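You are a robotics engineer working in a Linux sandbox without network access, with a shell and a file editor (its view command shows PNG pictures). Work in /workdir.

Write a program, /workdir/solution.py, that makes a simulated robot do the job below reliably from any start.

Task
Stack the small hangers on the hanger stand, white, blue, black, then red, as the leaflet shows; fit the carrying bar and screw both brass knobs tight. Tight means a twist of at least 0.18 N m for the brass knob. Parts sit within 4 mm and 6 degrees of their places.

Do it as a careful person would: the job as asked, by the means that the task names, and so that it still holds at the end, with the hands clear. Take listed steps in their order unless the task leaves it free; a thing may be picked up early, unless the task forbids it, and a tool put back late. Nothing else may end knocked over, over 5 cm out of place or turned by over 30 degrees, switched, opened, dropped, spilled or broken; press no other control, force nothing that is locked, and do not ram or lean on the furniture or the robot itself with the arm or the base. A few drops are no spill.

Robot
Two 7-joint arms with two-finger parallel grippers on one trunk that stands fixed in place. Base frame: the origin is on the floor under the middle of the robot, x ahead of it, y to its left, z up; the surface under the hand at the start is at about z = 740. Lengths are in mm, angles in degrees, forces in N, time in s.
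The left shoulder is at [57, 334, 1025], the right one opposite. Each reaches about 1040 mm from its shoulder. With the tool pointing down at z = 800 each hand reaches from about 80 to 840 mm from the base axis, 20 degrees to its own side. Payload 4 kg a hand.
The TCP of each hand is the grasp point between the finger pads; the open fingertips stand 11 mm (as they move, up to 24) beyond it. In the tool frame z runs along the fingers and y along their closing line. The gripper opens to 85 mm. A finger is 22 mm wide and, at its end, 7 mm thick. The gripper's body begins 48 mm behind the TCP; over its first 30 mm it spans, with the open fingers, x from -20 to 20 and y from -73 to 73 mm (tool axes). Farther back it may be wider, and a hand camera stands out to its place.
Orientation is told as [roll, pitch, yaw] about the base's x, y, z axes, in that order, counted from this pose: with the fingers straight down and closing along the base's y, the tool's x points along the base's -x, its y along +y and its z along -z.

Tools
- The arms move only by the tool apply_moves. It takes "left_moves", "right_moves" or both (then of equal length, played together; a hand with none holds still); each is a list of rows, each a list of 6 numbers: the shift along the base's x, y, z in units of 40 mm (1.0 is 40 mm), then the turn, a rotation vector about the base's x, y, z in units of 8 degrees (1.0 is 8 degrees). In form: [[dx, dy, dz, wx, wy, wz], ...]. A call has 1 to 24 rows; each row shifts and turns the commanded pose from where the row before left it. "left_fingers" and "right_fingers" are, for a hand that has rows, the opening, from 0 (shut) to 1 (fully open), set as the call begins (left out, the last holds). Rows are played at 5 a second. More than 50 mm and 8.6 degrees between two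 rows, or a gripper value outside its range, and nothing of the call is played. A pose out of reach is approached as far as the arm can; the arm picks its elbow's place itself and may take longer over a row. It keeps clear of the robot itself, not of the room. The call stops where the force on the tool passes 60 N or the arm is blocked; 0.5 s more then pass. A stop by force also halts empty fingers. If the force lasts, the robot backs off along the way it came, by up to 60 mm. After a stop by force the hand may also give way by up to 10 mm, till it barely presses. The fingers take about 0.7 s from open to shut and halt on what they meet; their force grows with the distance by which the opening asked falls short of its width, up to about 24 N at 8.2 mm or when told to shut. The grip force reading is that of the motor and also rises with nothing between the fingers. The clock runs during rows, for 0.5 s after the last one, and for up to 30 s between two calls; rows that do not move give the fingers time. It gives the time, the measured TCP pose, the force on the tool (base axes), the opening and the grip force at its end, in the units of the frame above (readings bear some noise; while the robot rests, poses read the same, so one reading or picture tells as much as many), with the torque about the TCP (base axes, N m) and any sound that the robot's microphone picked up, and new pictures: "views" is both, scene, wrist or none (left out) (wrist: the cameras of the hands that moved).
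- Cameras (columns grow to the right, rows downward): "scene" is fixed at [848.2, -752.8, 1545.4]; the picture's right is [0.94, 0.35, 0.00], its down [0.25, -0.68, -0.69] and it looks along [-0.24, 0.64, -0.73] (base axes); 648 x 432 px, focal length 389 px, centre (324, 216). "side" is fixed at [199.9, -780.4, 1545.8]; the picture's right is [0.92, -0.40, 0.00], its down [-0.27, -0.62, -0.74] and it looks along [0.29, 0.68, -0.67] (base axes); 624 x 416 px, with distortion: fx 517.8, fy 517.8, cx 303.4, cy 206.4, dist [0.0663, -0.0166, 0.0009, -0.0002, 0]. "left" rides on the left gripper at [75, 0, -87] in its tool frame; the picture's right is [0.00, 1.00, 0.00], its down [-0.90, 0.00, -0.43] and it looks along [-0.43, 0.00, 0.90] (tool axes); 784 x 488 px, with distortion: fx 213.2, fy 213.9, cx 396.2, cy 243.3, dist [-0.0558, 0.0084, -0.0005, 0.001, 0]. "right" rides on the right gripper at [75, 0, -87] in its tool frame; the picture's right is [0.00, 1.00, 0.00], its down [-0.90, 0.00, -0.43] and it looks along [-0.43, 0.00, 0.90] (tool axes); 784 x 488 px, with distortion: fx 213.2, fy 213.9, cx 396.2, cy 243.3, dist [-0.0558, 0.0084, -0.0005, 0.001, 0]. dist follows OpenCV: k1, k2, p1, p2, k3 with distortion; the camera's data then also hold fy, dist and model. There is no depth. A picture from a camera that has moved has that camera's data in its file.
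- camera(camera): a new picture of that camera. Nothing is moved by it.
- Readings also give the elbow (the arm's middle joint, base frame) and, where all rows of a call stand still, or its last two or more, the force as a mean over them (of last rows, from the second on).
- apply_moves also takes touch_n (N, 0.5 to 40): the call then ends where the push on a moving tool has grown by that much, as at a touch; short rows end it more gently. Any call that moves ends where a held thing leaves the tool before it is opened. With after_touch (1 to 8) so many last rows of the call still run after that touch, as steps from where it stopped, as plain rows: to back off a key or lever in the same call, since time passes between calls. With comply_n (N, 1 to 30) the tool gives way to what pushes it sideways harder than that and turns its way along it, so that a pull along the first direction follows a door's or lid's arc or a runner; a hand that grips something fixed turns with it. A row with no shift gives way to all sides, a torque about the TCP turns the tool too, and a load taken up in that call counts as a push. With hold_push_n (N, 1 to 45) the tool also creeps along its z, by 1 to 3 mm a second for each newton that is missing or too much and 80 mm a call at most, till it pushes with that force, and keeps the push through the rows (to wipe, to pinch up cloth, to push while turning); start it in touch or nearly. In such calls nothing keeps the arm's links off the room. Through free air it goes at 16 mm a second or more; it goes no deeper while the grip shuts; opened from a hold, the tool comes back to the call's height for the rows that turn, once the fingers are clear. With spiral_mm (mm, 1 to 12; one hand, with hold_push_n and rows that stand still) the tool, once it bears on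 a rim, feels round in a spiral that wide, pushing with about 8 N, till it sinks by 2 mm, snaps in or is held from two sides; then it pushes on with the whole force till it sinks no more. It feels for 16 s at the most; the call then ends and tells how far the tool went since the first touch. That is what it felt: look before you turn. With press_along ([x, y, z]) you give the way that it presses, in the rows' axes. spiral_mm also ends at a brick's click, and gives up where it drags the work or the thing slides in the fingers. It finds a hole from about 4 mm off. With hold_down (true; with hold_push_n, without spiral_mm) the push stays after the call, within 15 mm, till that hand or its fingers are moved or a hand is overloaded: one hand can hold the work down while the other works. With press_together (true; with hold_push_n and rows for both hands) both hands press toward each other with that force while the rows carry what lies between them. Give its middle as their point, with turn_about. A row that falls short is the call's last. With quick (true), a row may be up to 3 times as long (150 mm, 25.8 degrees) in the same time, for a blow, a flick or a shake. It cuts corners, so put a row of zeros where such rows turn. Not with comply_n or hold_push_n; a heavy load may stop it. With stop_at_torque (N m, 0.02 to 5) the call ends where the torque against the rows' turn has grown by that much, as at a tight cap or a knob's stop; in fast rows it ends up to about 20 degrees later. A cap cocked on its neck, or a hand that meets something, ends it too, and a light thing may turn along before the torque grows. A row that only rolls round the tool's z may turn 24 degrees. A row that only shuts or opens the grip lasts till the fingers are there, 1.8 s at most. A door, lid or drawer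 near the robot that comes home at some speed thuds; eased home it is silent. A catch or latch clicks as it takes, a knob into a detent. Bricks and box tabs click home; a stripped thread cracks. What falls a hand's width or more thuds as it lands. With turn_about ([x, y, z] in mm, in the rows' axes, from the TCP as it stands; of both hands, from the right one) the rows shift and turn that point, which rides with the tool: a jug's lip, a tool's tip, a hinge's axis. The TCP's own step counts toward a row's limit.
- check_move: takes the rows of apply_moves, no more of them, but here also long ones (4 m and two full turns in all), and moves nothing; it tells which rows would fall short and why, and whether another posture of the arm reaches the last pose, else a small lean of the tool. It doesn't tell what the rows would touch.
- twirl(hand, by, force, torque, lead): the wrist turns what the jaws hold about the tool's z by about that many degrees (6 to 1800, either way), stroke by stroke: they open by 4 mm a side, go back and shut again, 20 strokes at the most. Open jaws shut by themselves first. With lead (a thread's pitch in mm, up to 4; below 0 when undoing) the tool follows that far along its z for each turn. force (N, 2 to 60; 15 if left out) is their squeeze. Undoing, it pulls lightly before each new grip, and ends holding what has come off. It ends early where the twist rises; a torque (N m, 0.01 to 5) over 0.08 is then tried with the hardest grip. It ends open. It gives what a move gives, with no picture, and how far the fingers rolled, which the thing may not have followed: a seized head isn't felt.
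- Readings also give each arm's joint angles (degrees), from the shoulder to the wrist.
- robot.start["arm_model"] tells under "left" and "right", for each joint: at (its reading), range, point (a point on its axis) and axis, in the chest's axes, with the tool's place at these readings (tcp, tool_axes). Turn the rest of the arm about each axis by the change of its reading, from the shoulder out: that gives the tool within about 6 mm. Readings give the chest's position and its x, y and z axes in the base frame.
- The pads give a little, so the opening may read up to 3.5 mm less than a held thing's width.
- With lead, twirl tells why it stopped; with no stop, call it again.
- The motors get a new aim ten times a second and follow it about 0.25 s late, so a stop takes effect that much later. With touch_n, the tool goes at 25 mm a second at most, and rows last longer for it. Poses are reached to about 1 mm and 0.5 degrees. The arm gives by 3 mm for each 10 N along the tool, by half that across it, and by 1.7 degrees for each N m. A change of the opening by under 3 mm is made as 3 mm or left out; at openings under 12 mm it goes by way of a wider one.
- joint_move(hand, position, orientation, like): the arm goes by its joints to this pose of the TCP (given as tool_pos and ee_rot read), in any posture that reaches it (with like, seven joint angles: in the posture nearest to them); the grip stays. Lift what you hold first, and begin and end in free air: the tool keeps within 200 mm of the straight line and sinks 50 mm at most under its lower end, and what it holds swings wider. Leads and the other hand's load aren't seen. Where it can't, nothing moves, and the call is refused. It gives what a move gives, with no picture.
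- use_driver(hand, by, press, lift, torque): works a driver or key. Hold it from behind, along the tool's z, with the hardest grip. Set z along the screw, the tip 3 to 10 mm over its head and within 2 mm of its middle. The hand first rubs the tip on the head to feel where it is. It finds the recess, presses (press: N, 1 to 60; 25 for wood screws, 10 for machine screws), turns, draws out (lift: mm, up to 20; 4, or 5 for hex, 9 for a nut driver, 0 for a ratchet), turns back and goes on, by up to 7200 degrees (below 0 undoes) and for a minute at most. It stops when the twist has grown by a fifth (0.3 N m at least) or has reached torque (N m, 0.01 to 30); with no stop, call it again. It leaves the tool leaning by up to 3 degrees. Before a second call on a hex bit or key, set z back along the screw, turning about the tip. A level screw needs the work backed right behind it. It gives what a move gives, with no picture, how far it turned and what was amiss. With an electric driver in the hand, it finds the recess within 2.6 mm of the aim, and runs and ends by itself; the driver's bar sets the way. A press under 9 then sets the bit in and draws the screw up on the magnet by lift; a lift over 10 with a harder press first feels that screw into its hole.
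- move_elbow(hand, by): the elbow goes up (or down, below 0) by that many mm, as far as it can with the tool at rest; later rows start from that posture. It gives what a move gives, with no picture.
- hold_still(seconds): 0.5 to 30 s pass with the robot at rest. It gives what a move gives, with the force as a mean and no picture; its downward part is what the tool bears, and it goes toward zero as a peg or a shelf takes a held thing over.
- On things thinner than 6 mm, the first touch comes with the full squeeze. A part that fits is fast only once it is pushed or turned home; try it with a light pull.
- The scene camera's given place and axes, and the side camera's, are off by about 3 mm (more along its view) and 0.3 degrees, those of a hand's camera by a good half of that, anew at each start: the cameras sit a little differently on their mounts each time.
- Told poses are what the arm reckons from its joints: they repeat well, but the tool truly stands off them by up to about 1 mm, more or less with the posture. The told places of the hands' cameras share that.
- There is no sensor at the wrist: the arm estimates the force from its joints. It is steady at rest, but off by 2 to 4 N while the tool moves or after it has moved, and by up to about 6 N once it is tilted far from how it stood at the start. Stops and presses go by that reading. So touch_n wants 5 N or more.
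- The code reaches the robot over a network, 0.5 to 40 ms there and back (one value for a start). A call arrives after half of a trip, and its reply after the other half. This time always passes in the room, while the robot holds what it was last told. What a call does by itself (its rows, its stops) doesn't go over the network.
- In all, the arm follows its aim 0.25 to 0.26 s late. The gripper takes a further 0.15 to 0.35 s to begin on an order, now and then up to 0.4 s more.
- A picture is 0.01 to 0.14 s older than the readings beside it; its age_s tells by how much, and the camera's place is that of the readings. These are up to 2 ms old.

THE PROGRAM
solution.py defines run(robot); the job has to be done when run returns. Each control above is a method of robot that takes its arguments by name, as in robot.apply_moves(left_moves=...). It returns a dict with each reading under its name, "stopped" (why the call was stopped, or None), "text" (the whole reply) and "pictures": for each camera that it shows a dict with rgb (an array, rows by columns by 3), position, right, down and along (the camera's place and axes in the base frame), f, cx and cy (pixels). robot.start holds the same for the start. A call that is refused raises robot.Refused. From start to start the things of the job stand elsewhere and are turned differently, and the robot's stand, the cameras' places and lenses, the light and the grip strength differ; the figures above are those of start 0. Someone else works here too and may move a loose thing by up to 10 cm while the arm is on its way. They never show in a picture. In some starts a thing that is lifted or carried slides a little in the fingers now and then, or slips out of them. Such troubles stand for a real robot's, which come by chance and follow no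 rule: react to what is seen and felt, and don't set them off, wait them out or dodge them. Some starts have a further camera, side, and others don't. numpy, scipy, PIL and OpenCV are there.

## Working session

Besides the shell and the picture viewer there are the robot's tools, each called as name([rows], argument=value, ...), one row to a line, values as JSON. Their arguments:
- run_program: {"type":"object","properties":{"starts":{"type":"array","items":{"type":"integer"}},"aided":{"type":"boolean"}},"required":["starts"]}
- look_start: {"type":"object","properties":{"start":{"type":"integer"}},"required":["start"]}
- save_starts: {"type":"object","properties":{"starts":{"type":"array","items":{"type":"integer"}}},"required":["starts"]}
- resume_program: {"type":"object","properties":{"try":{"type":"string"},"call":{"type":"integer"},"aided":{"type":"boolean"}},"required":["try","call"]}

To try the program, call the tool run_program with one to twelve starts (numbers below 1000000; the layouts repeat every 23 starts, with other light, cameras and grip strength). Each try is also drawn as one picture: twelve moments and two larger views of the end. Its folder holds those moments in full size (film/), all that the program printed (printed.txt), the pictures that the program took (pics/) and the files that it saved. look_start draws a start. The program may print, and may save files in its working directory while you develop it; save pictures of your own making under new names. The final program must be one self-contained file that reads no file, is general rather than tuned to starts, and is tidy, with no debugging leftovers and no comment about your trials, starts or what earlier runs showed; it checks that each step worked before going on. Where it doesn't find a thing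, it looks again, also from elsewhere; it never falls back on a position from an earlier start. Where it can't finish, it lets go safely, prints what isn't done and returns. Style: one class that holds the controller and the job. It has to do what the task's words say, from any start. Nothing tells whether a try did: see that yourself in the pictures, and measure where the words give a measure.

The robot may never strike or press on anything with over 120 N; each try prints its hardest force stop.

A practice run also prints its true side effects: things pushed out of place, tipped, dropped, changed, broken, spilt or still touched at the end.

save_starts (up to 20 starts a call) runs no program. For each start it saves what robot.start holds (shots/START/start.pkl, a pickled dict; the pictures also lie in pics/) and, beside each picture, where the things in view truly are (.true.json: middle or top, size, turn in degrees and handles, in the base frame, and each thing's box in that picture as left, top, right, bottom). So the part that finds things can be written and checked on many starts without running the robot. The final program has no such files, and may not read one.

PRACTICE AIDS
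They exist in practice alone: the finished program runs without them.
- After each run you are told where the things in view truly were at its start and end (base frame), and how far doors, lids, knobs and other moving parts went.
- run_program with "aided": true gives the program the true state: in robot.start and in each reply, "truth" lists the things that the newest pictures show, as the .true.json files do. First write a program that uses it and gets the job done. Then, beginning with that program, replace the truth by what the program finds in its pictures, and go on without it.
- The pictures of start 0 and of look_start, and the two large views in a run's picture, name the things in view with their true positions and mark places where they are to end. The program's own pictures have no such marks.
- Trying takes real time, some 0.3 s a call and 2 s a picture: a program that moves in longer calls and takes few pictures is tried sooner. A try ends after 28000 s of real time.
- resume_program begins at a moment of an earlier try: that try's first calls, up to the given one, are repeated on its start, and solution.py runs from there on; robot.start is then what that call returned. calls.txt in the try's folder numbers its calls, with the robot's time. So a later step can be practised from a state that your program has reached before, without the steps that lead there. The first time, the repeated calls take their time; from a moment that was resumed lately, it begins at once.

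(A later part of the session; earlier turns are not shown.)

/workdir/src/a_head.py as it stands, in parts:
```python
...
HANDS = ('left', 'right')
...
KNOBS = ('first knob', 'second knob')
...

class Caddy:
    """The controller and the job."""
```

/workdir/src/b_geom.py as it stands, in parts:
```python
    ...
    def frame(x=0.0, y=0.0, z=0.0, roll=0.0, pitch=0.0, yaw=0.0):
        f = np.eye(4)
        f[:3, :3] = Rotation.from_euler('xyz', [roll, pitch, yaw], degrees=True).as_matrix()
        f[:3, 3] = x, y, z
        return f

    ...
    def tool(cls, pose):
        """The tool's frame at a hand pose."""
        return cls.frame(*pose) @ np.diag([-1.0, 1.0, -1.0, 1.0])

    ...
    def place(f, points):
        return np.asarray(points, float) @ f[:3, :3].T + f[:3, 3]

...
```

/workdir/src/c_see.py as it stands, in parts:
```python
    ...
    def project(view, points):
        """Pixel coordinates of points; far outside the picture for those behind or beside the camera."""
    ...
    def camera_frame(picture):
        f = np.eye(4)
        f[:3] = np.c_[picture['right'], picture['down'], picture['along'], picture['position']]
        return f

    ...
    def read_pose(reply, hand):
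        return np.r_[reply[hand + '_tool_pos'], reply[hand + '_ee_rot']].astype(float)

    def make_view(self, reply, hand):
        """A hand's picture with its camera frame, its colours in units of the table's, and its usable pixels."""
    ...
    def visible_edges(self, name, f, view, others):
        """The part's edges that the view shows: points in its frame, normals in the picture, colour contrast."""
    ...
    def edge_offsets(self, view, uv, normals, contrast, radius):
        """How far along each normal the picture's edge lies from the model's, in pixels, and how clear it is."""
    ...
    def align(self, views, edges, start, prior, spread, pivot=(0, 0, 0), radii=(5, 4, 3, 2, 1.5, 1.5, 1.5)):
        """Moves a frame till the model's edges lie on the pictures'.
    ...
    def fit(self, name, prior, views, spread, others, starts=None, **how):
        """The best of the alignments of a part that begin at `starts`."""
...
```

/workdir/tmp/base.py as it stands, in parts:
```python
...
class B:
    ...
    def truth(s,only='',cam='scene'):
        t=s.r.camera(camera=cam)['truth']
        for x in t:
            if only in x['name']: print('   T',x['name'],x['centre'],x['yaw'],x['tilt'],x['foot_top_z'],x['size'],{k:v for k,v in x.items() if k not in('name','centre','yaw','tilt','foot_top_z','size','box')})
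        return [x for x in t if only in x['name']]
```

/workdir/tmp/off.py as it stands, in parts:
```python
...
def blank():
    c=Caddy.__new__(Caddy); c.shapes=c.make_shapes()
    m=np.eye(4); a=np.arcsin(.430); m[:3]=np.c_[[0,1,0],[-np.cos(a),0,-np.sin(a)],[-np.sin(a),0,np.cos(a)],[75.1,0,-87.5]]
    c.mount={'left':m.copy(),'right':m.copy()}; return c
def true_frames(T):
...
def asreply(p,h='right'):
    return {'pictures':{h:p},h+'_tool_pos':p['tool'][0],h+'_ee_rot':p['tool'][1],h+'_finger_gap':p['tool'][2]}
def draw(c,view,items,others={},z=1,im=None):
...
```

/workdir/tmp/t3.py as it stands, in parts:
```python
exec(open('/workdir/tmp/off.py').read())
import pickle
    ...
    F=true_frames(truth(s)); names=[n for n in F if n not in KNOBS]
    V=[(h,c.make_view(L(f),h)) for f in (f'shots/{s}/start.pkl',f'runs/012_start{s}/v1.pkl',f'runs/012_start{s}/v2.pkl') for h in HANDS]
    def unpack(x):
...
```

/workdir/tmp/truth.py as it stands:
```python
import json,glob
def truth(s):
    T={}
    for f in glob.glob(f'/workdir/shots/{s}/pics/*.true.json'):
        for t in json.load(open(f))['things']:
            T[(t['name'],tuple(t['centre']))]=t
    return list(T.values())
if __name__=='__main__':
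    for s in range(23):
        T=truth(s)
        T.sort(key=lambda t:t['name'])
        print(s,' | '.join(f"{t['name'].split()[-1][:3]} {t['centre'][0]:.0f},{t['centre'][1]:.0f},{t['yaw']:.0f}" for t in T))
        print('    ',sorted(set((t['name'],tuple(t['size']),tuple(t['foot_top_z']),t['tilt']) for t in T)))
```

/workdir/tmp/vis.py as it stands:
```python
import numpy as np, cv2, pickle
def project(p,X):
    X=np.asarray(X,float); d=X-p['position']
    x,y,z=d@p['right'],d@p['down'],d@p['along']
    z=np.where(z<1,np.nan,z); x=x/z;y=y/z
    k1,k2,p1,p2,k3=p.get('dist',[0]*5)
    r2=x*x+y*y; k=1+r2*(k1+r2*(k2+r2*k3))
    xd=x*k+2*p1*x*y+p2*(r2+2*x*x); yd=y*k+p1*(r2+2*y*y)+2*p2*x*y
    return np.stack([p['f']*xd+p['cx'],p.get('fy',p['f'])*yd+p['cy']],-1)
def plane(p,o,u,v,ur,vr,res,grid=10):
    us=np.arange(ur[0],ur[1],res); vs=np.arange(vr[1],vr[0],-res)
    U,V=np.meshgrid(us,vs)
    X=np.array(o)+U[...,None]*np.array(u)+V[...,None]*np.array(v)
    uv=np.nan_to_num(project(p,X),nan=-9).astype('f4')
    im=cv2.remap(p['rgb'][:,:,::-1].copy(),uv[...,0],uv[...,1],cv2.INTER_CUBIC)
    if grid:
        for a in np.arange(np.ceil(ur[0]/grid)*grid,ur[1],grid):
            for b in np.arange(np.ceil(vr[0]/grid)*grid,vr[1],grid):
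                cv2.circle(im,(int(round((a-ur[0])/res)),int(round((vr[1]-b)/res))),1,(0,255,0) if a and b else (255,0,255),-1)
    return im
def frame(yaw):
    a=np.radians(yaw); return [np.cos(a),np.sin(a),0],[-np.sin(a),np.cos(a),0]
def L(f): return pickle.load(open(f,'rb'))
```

```bash
cd /workdir; cat > tmp/t4.py <<'E'
exec(open('/workdir/tmp/off.py').read())
import pickle
c=blank(); nominal=c.mount['left'].copy()
BA={**L('tmp/ba0.pkl'),**L('tmp/ba12.pkl')}
SEG=np.array([[(9,48,9.5),(9,44,9.5)],[(7,42.6,10),(-6,42.6,10)],[(-11,42.6,4),(-11,42.6,-24)],[(-11,43.5,-26.5),(-11,45.5,-26.5)],[(10.5,49,7),(10.5,49,3)]],float)
def edges(f,view):
    P,N=[],[]
    for side in(1,-1):
        for a,b in SEG*(1,side,1):
            P.append(np.linspace(a,b,10)); d=np.diff(c.project(view,c.place(f,[a,b])),axis=0)[0]
            N.append(np.tile(side*np.array([-d[1],d[0]])/np.linalg.norm(d),(10,1)))
    return np.concatenate(P),np.concatenate(N),np.tile(np.float32([-.5,-.5,0]),(100,1))
VV={}
for s in range(23):
    for h in HANDS:
        V=[c.make_view(L(f),h) for f in (f'shots/{s}/start.pkl',f'runs/012_start{s}/v1.pkl',f'runs/012_start{s}/v2.pkl')]
        VV[s,h]=[dict({k:v[k] for k in('f','fy','cx','cy','dist','rgb')},frame=nominal) for v in V]
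for it in range(3):
  R=[];O=[]
  for (s,h),V in VV.items():
    f,n,sh=max((c.align(V,edges,c.frame(*d),np.eye(4),(4,4,4,.01,.01,.01),radii=(5,4,3,2,1.5,1,1)) for d in [(0,0,0),(3,0,0),(-3,0,0),(0,3,0),(0,-3,0)]),key=lambda r:r[1])
    p,nr,co=edges(f,V[0]); o=np.median([c.edge_offsets(v,c.project(v,c.place(f,p)),nr,co,1.5)[0] for v in V],0)
    b=BA[s][7*HANDS.index(h):][:7]
    m=c.frame(*b[:3])@nominal@c.frame(0,0,0,*b[3:6]); eq=(nominal@np.linalg.inv(m))[:3,3]
    R.append(np.r_[f[:3,3],eq,sh,b[6]]); O.append(o.reshape(2,5,10))
  R=np.array(R); O=np.array(O)
  print('pads mean',R[:,:3].mean(0),'sd',R[:,:3].std(0),'BA mean',R[:,3:6].mean(0),'sd',R[:,3:6].std(0),'diff sd',(R[:,:3]-R[:,3:6]).std(0),'share',R[:,6].min(),R[:,6].mean())
  print(np.median(O,(0,1))[:,::3].ravel(), O.mean(-1).std((0,1)))
  # shift the model so that the residuals and the mean shift vanish
  v=VV[0,'left'][0]; mo=np.median(O,(0,1)); sh=R[:,:3].mean(0)*[1,0,1]
  for k in range(5):
      d=np.diff(c.project(v,SEG[k]),axis=0)[0]; n=np.array([-d[1],d[0]])/np.linalg.norm(d)
      pf=np.polyfit(np.arange(10),mo[k],1)
      for e,ix in((0,0),(1,9)):
          g=np.array([(c.project(v,SEG[k,e]+dd)-c.project(v,SEG[k,e]))@n for dd in np.eye(3)])
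          want=np.polyval(pf,ix)+g@sh; g=g*([1,0,1] if k in(0,3) else [0,1,0]) 
          SEG[k,e]+=g/(g@g)*want
print(SEG.round(1).tolist())
print(R[:16])
E
python3 tmp/t4.py
```

```text
pads mean [ 0.47 -0.1   0.64] sd [1.38 1.31 1.79] BA mean [ 0.21 -0.37  0.66] sd [1.26 1.17 1.71] diff sd [0.78 0.57 0.82] share 0.6668365860469055 0.7495108324056426
[ 0.31  0.27  0.03  0.32  0.38  0.48  0.54  0.51 -0.04 -0.01 -0.01  0.09  0.12  0.11  0.14  0.12 -1.79 -0.43 -0.34 -0.34] [0.6  0.2  0.1  0.25 1.44]
pads mean [ 0.02 -0.12 -0.02] sd [1.4  1.31 1.79] BA mean [ 0.21 -0.37  0.66] sd [1.26 1.17 1.71] diff sd [0.78 0.57 0.81] share 0.7023133311058107 0.7669729673472089
[ 0.    0.09 -0.19  0.17  0.07  0.04  0.01 -0.15  0.05  0.04  0.05  0.03  0.02  0.01  0.04  0.02 -2.3  -2.42 -0.38 -0.35] [0.51 0.12 0.11 0.28 1.43]
pads mean [ 0.02 -0.12 -0.01] sd [1.4  1.31 1.78] BA mean [ 0.21 -0.37  0.66] sd [1.26 1.17 1.71] diff sd [0.79 0.57 0.81] share 0.6607147016030672 0.7551279077321373
[-0.01  0.06 -0.2   0.13  0.04  0.03  0.03 -0.07  0.02  0.03  0.03  0.03  0.04 -0.01  0.04 -0.   -0.21 -1.21 -2.33 -1.86] [0.51 0.11 0.11 0.28 1.13]
[[[9.7, 48.0, 10.0], [9.7, 44.0, 10.0]], [[7.0, 42.0, 10.0], [-6.0, 42.1, 10.0]], [[-11.0, 42.8, 4.0], [-11.0, 42.8, -24.0]], [[-10.6, 43.5, -25.9], [-10.6, 45.5, -25.9]], [[10.5, 52.0, 7.0], [10.5, 51.2, 3.0]]]
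[[-1.05  0.8   2.17 -1.08  1.6   3.4   0.78  0.07]
 [-1.58 -0.07  0.44 -0.71 -0.55 -0.61  0.75 -0.32]
 [-1.85 -0.67  0.67 -1.97 -0.02  1.91  0.76  0.05]
 [-1.06 -0.23  0.92 -1.35 -0.82  0.66  0.74 -0.17]
 [-1.3  -0.43  2.07 -0.91  0.35  2.63  0.71 -0.1 ]
 [-0.2   1.4   2.5   0.28 -0.02  3.63  0.74  0.05]
 [-0.38  1.81  0.97  0.53  1.33  1.3   0.77 -0.28]
 [ 0.34  1.44  2.39  0.3   0.16  2.75  0.74  0.23]
 [ 0.01 -1.79  0.1   0.26 -1.29  0.17  0.75 -0.26]
 [ 3.32 -0.43 -2.    2.68 -0.96  0.01  0.72  0.47]
 [ 2.64 -2.4  -1.3   3.04 -1.4  -1.59  0.79 -0.42]
 [ 0.82  2.09  1.69  0.71  1.37  1.7   0.73 -0.14]
 [-1.62  1.2  -1.73 -1.5   0.37 -0.37  0.71  0.28]
 [-0.7   0.74 -1.82 -1.24  0.51  0.12  0.79  0.41]
 [-0.43 -0.34  2.    0.71 -0.5   2.63  0.71 -0.23]
 [ 0.92 -0.07 -0.05  2.69 -0.05 -0.47  0.74 -0.36]]
```

```bash
cd /workdir; python3 - <<'E'
s=open('src/a_head.py').read()
s=s.replace('''

class Caddy''','''
# Edges of a fully open finger pad that the hand's camera sees, in the tool frame.
PAD_EDGES = np.array([[(9.7, 47.5, 10), (9.7, 44, 10)], [(7, 42, 10), (-6, 42.1, 10)],
                      [(-11, 42.8, 4), (-11, 42.8, -24)], [(-10.6, 43.5, -25.9), (-10.6, 45.5, -25.9)]])


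class Caddy''')
open('src/a_head.py','w').write(s)
E
cat >> src/c_see.py <<'E'
    def calibrate(self, hand, replies):
        """Finds where the hand's camera really sits, from its pictures of the open finger pads."""
        def edges(f, view):
            points, normals = [], []
            for side in (1, -1):
                for a, b in PAD_EDGES * (1, side, 1):
                    step = np.diff(self.project(view, self.place(f, [a, b])), axis=0)[0]
                    points.append(np.linspace(a, b, 10))
                    normals.append(np.tile(step[::-1] * (-side, side) / np.linalg.norm(step), (10, 1)))
            return np.concatenate(points), np.concatenate(normals), np.tile(np.float32([-.5, -.5, 0]), (80, 1))

        told = np.mean([np.linalg.inv(self.tool(self.read_pose(r, hand))) @ self.camera_frame(r['pictures'][hand])
                        for r in replies], 0)
        told[:3, :3] = Rotation.from_matrix(told[:3, :3]).as_matrix()
        self.mount[hand] = told
        views = [dict(self.make_view(r, hand), frame=told) for r in replies]
        fits = [self.align(views, edges, self.frame(x, y), np.eye(4), (4, 4, 4, .01, .01, .01))
                for x, y in itertools.product((0, -3, 3), repeat=2)]
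        shift, _, share = max(fits, key=lambda result: result[1])
        if share > .4:
            self.mount[hand] = np.linalg.inv(shift) @ told

E
cat >> tmp/off.py <<'E'
def cal(c,s):
    R=[L(f) for f in (f'/workdir/shots/{s}/start.pkl',f'/workdir/runs/012_start{s}/v1.pkl',f'/workdir/runs/012_start{s}/v2.pkl')]
    for h in HANDS: c.calibrate(h,R)
    return R
def pose(f): return np.r_[f[:3,3],Rotation.from_matrix(f[:3,:3]).as_euler('xyz',degrees=True)]
E
cat > tmp/t5.py <<'E'
exec(open('/workdir/tmp/off.py').read())
c=blank(); cal(c,0); print(c.mount)
F=true_frames(truth(0))
import glob
for fn in sorted(glob.glob('runs/004_start0/*.pkl')):
    p=L(fn); 
    if 'tool' not in p:
        t=c.camera_frame(p)@np.linalg.inv(blank().mount['right']); t[:3,:3]=Rotation.from_matrix(t[:3,:3]).as_matrix()
        p['tool']=(t[:3,3],pose(t@np.diag([-1.,1,-1,1]))[3:],85)
    v=c.make_view(asreply(p),'right'); k=fn.split('/')[-1][0]
    n={'p':'stand','s':'stand','w':'white','b':'bar','k':min(KNOBS,key=lambda k:F[k][1,3])}[k]
    g,cnt,sh=c.fit(n,F[n],[v],(5,5,1,.15,.15,3),F)
    print(fn[-6:],np.round(p['tool'][0]),np.round(p['tool'][1]),pose(np.linalg.inv(F[n])@g),round(cnt),round(sh,2))
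    im=draw(c,v,{n:g},F,2)
    uv=c.project(v,c.place(g,c.visible_edges(n,g,v,{})[0]))*2; a=np.int32(np.clip(uv.min(0)-20,0,None)); b=np.int32(uv.max(0)+20)
    cv2.imwrite('tmp/v_'+fn[-6:-4]+'.png',im[a[1]:b[1],a[0]:b[0]])
def sheet(names,out,W=1600):
    S=np.zeros((3000,W,3),np.uint8); x=y=hh=0
    for n in names:
        im=cv2.imread(f'tmp/v_{n}.png')
        if x+im.shape[1]>W: x=0;y+=hh;hh=0
        S[y:y+im.shape[0],x:x+im.shape[1]]=im; x+=im.shape[1]; hh=max(hh,im.shape[0])
    cv2.imwrite(out,S[:y+hh])
sheet(['w1','w3','s0','s1','b0','k0','k1'],'tmp/a.png')
E
python3 tmp/t5.py
```

```text
{'left': array([[ -0.  ,  -0.9 ,  -0.43,  76.23],
       [  1.  ,  -0.  ,  -0.  ,  -0.68],
       [ -0.  ,  -0.43,   0.9 , -89.63],
       [  0.  ,   0.  ,   0.  ,   1.  ]]), 'right': array([[ -0.  ,  -0.9 ,  -0.43,  76.64],
       [  1.  ,  -0.  ,   0.  ,   0.17],
       [ -0.  ,  -0.43,   0.9 , -87.98],
       [  0.  ,   0.  ,   0.  ,   1.  ]])}
b0.pkl [ 821. -140.  800.] [  0. -25.  -0.] [-0.83  1.92 -1.55 -0.01  0.01 -0.65] 192 0.88
b1.pkl [820. -40. 819.] [  0. -30.  -0.] [-1.51  0.85 -0.61 -0.02  0.03 -0.71] 199 0.88
k0.pkl [561. -52. 801.] [  0. -30.  -0.] [ 2.26 -1.6  -1.55  0.   -0.   -0.32] 62 0.57
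k1.pkl [580. -52. 790.] [ 0.  0. -0.] [ 0.59  0.24 -0.86  0.    0.    0.18] 90 0.96
p0.pkl [401.  97. 920.] [  0. -30.  -0.] [ 0.13  0.29 -0.66 -0.01 -0.06  0.21] 297 0.72
p1.pkl [430.  96. 890.] [  0. -45.  -0.] [-0.17  0.92 -0.6  -0.04 -0.03  0.06] 329 0.71
p2.pkl [470.  98. 900.] [  0. -20.  -0.] [-0.85  0.49 -0.69 -0.04 -0.07  0.09] 338 0.76
p3.pkl [499.  97. 901.] [-0. -0. -0.] [ 0.08  0.01 -0.31  0.   -0.04  0.06] 259 0.72
s0.pkl [556.  94. 929.] [  0.  10. -78.] [-0.22 -0.76 -0.47 -0.05  0.    0.08] 341 0.8
s1.pkl [541.  40. 901.] [  0.   0. -78.] [-0.4   0.02 -1.29 -0.05 -0.    0.08] 392 0.77
s2.pkl [555.  60. 900.] [  -0.   -0. -168.] [-0.89 -0.18 -0.9  -0.07  0.02 -0.03] 401 0.82
w0.pkl [ 480. -240.  790.] [-0. -0. 25.] [-0.77  0.71  0.82 -0.    0.01 -0.67] 418 0.9
w1.pkl [ 520. -224.  789.] [ 0. -0. 25.] [-0.87  1.69  0.54  0.02  0.   -0.71] 221 0.89
w2.pkl [ 401. -171.  791.] [-0. -0. 25.] [-1.58 -0.46  0.85  0.01  0.01 -0.67] 385 0.92
w3.pkl [ 436. -263.  820.] [  0.   0. -66.] [-2.14  0.59  1.07  0.    0.02 -0.82] 367 0.92
w4.pkl [ 435. -263.  820.] [   0.   -0. -155.] [-0.77  2.01  0.98  0.    0.02 -0.61] 302 0.95
```

View /workdir/tmp/a.png

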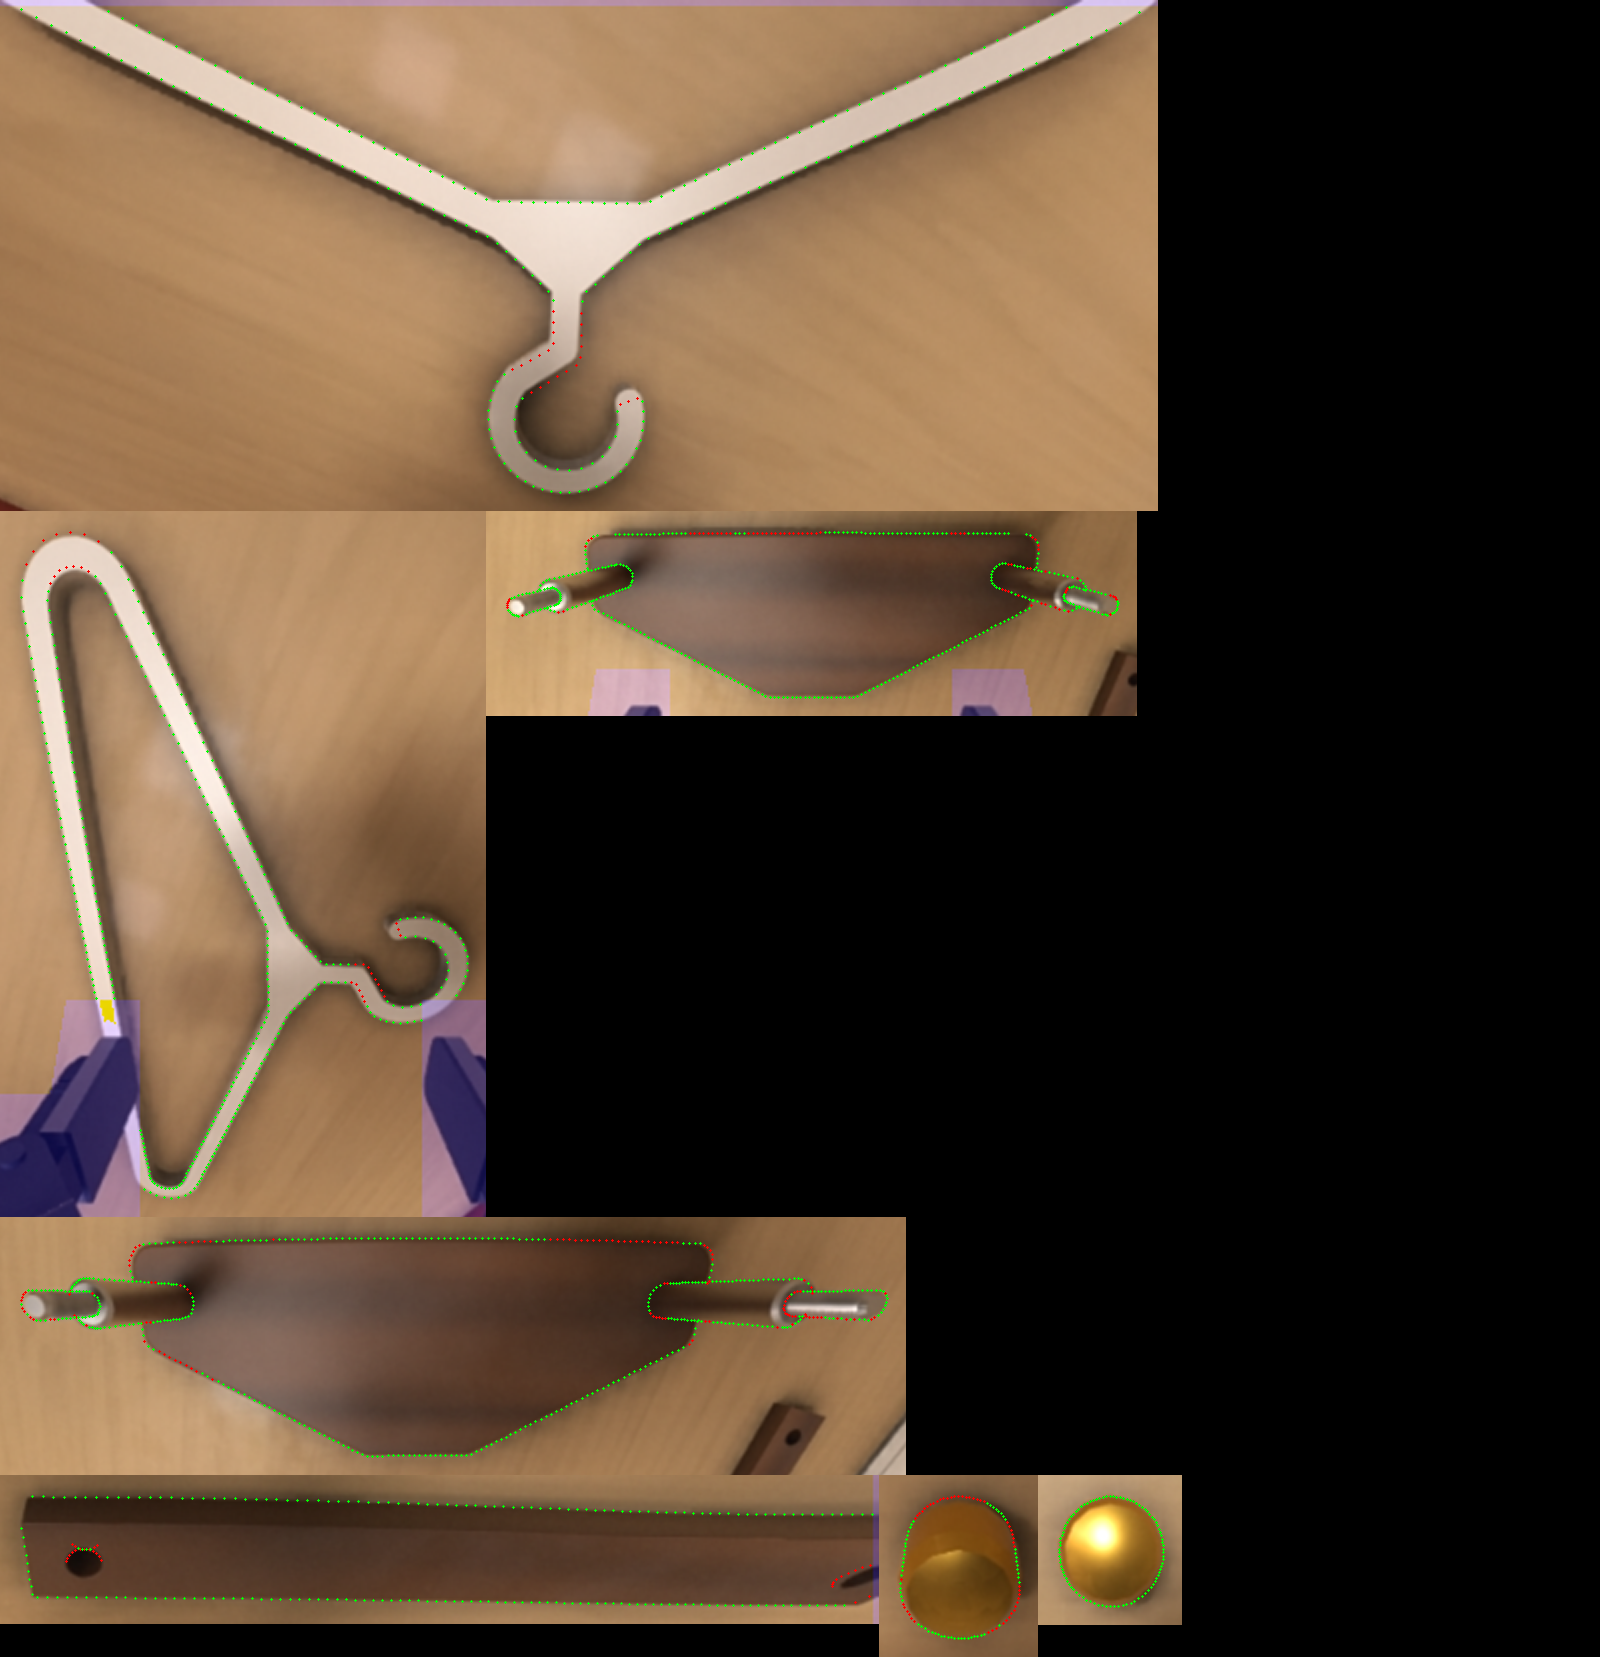

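```bash
cd /workdir; cat > tmp/t6.py <<'E'
exec(open('/workdir/tmp/off.py').read())
import vis
c=blank(); T=[]
for s,cam,h in((18,'scene','right'),(18,'side','right'),(6,'scene','right'),(9,'scene','left'),(3,'side','right'),(19,'scene','left')):
    d=L(f'shots/{s}/start.pkl'); p=d['pictures'][cam]; t=c.tool(c.read_pose(d,h))
    q=vis.project(p,c.place(t,[0,0,-110])); a=np.int32(q-[65,75])
    im=cv2.warpAffine(p['rgb'],np.float32([[4,0,-4*a[0]],[0,4,-4*a[1]]]),(520,600),flags=cv2.INTER_CUBIC)[:,:,::-1].copy()
    im=np.uint8(255*(im/255.)**.6)
    for P,col in(([0,0,0],(0,0,255)),([75,0,-87],(0,255,0)),([0,0,-150],(255,0,0)),([0,0,-309],(255,0,0)),([80,0,-190],(0,255,255)),([-80,0,-190],(255,0,255)),([0,80,-190],(255,255,0))):
        cv2.circle(im,tuple(np.int32((vis.project(p,c.place(t,P))-a)*4)),4,col,-1)
    T.append(im)
cv2.imwrite('tmp/a.png',np.vstack([np.hstack(T[:3]),np.hstack(T[3:])]))
m=d['arm_model']
for h in HANDS: print(h,m[h]['range'],m[h]['axis'][6],m[h]['point'],m[h]['tcp'],m[h]['tool_axes'])
E
python3 tmp/t6.py
```

```text
left [[-175.0, 175.0], [-126.0, 126.0], [-175.0, 175.0], [2.0, 145.0], [-175.0, 175.0], [-117.0, 117.0], [-175.0, 175.0]] [0.0009, -0.0012, -1.0] [[60.0, 330.0, -128.4], [57.4, 334.7, 0.0], [169.0, 402.3, 165.2], [280.3, 460.3, 334.2], [419.5, 307.1, 308.9], [491.8, 231.1, 294.1], [491.8, 230.8, 126.6]] [492.0, 230.6, -15.4] [[-1.0, 0.0035, -0.0009], [0.0035, 1.0, -0.0012], [0.0009, -0.0012, -1.0]]
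right [[-175.0, 175.0], [-126.0, 126.0], [-175.0, 175.0], [2.0, 145.0], [-175.0, 175.0], [-117.0, 117.0], [-175.0, 175.0]] [-0.0002, 0.0002, 1.0] [[60.0, -330.0, -128.4], [59.3, -335.3, 0.0], [168.0, -356.3, 179.0], [274.2, -366.0, 360.4], [433.3, -235.7, 325.6], [515.7, -171.9, 306.6], [515.6, -171.8, 139.2]] [515.6, -171.8, -2.9] [[-1.0, -0.0002, -0.0002], [-0.0002, 1.0, -0.0002], [0.0002, -0.0002, -1.0]]
```

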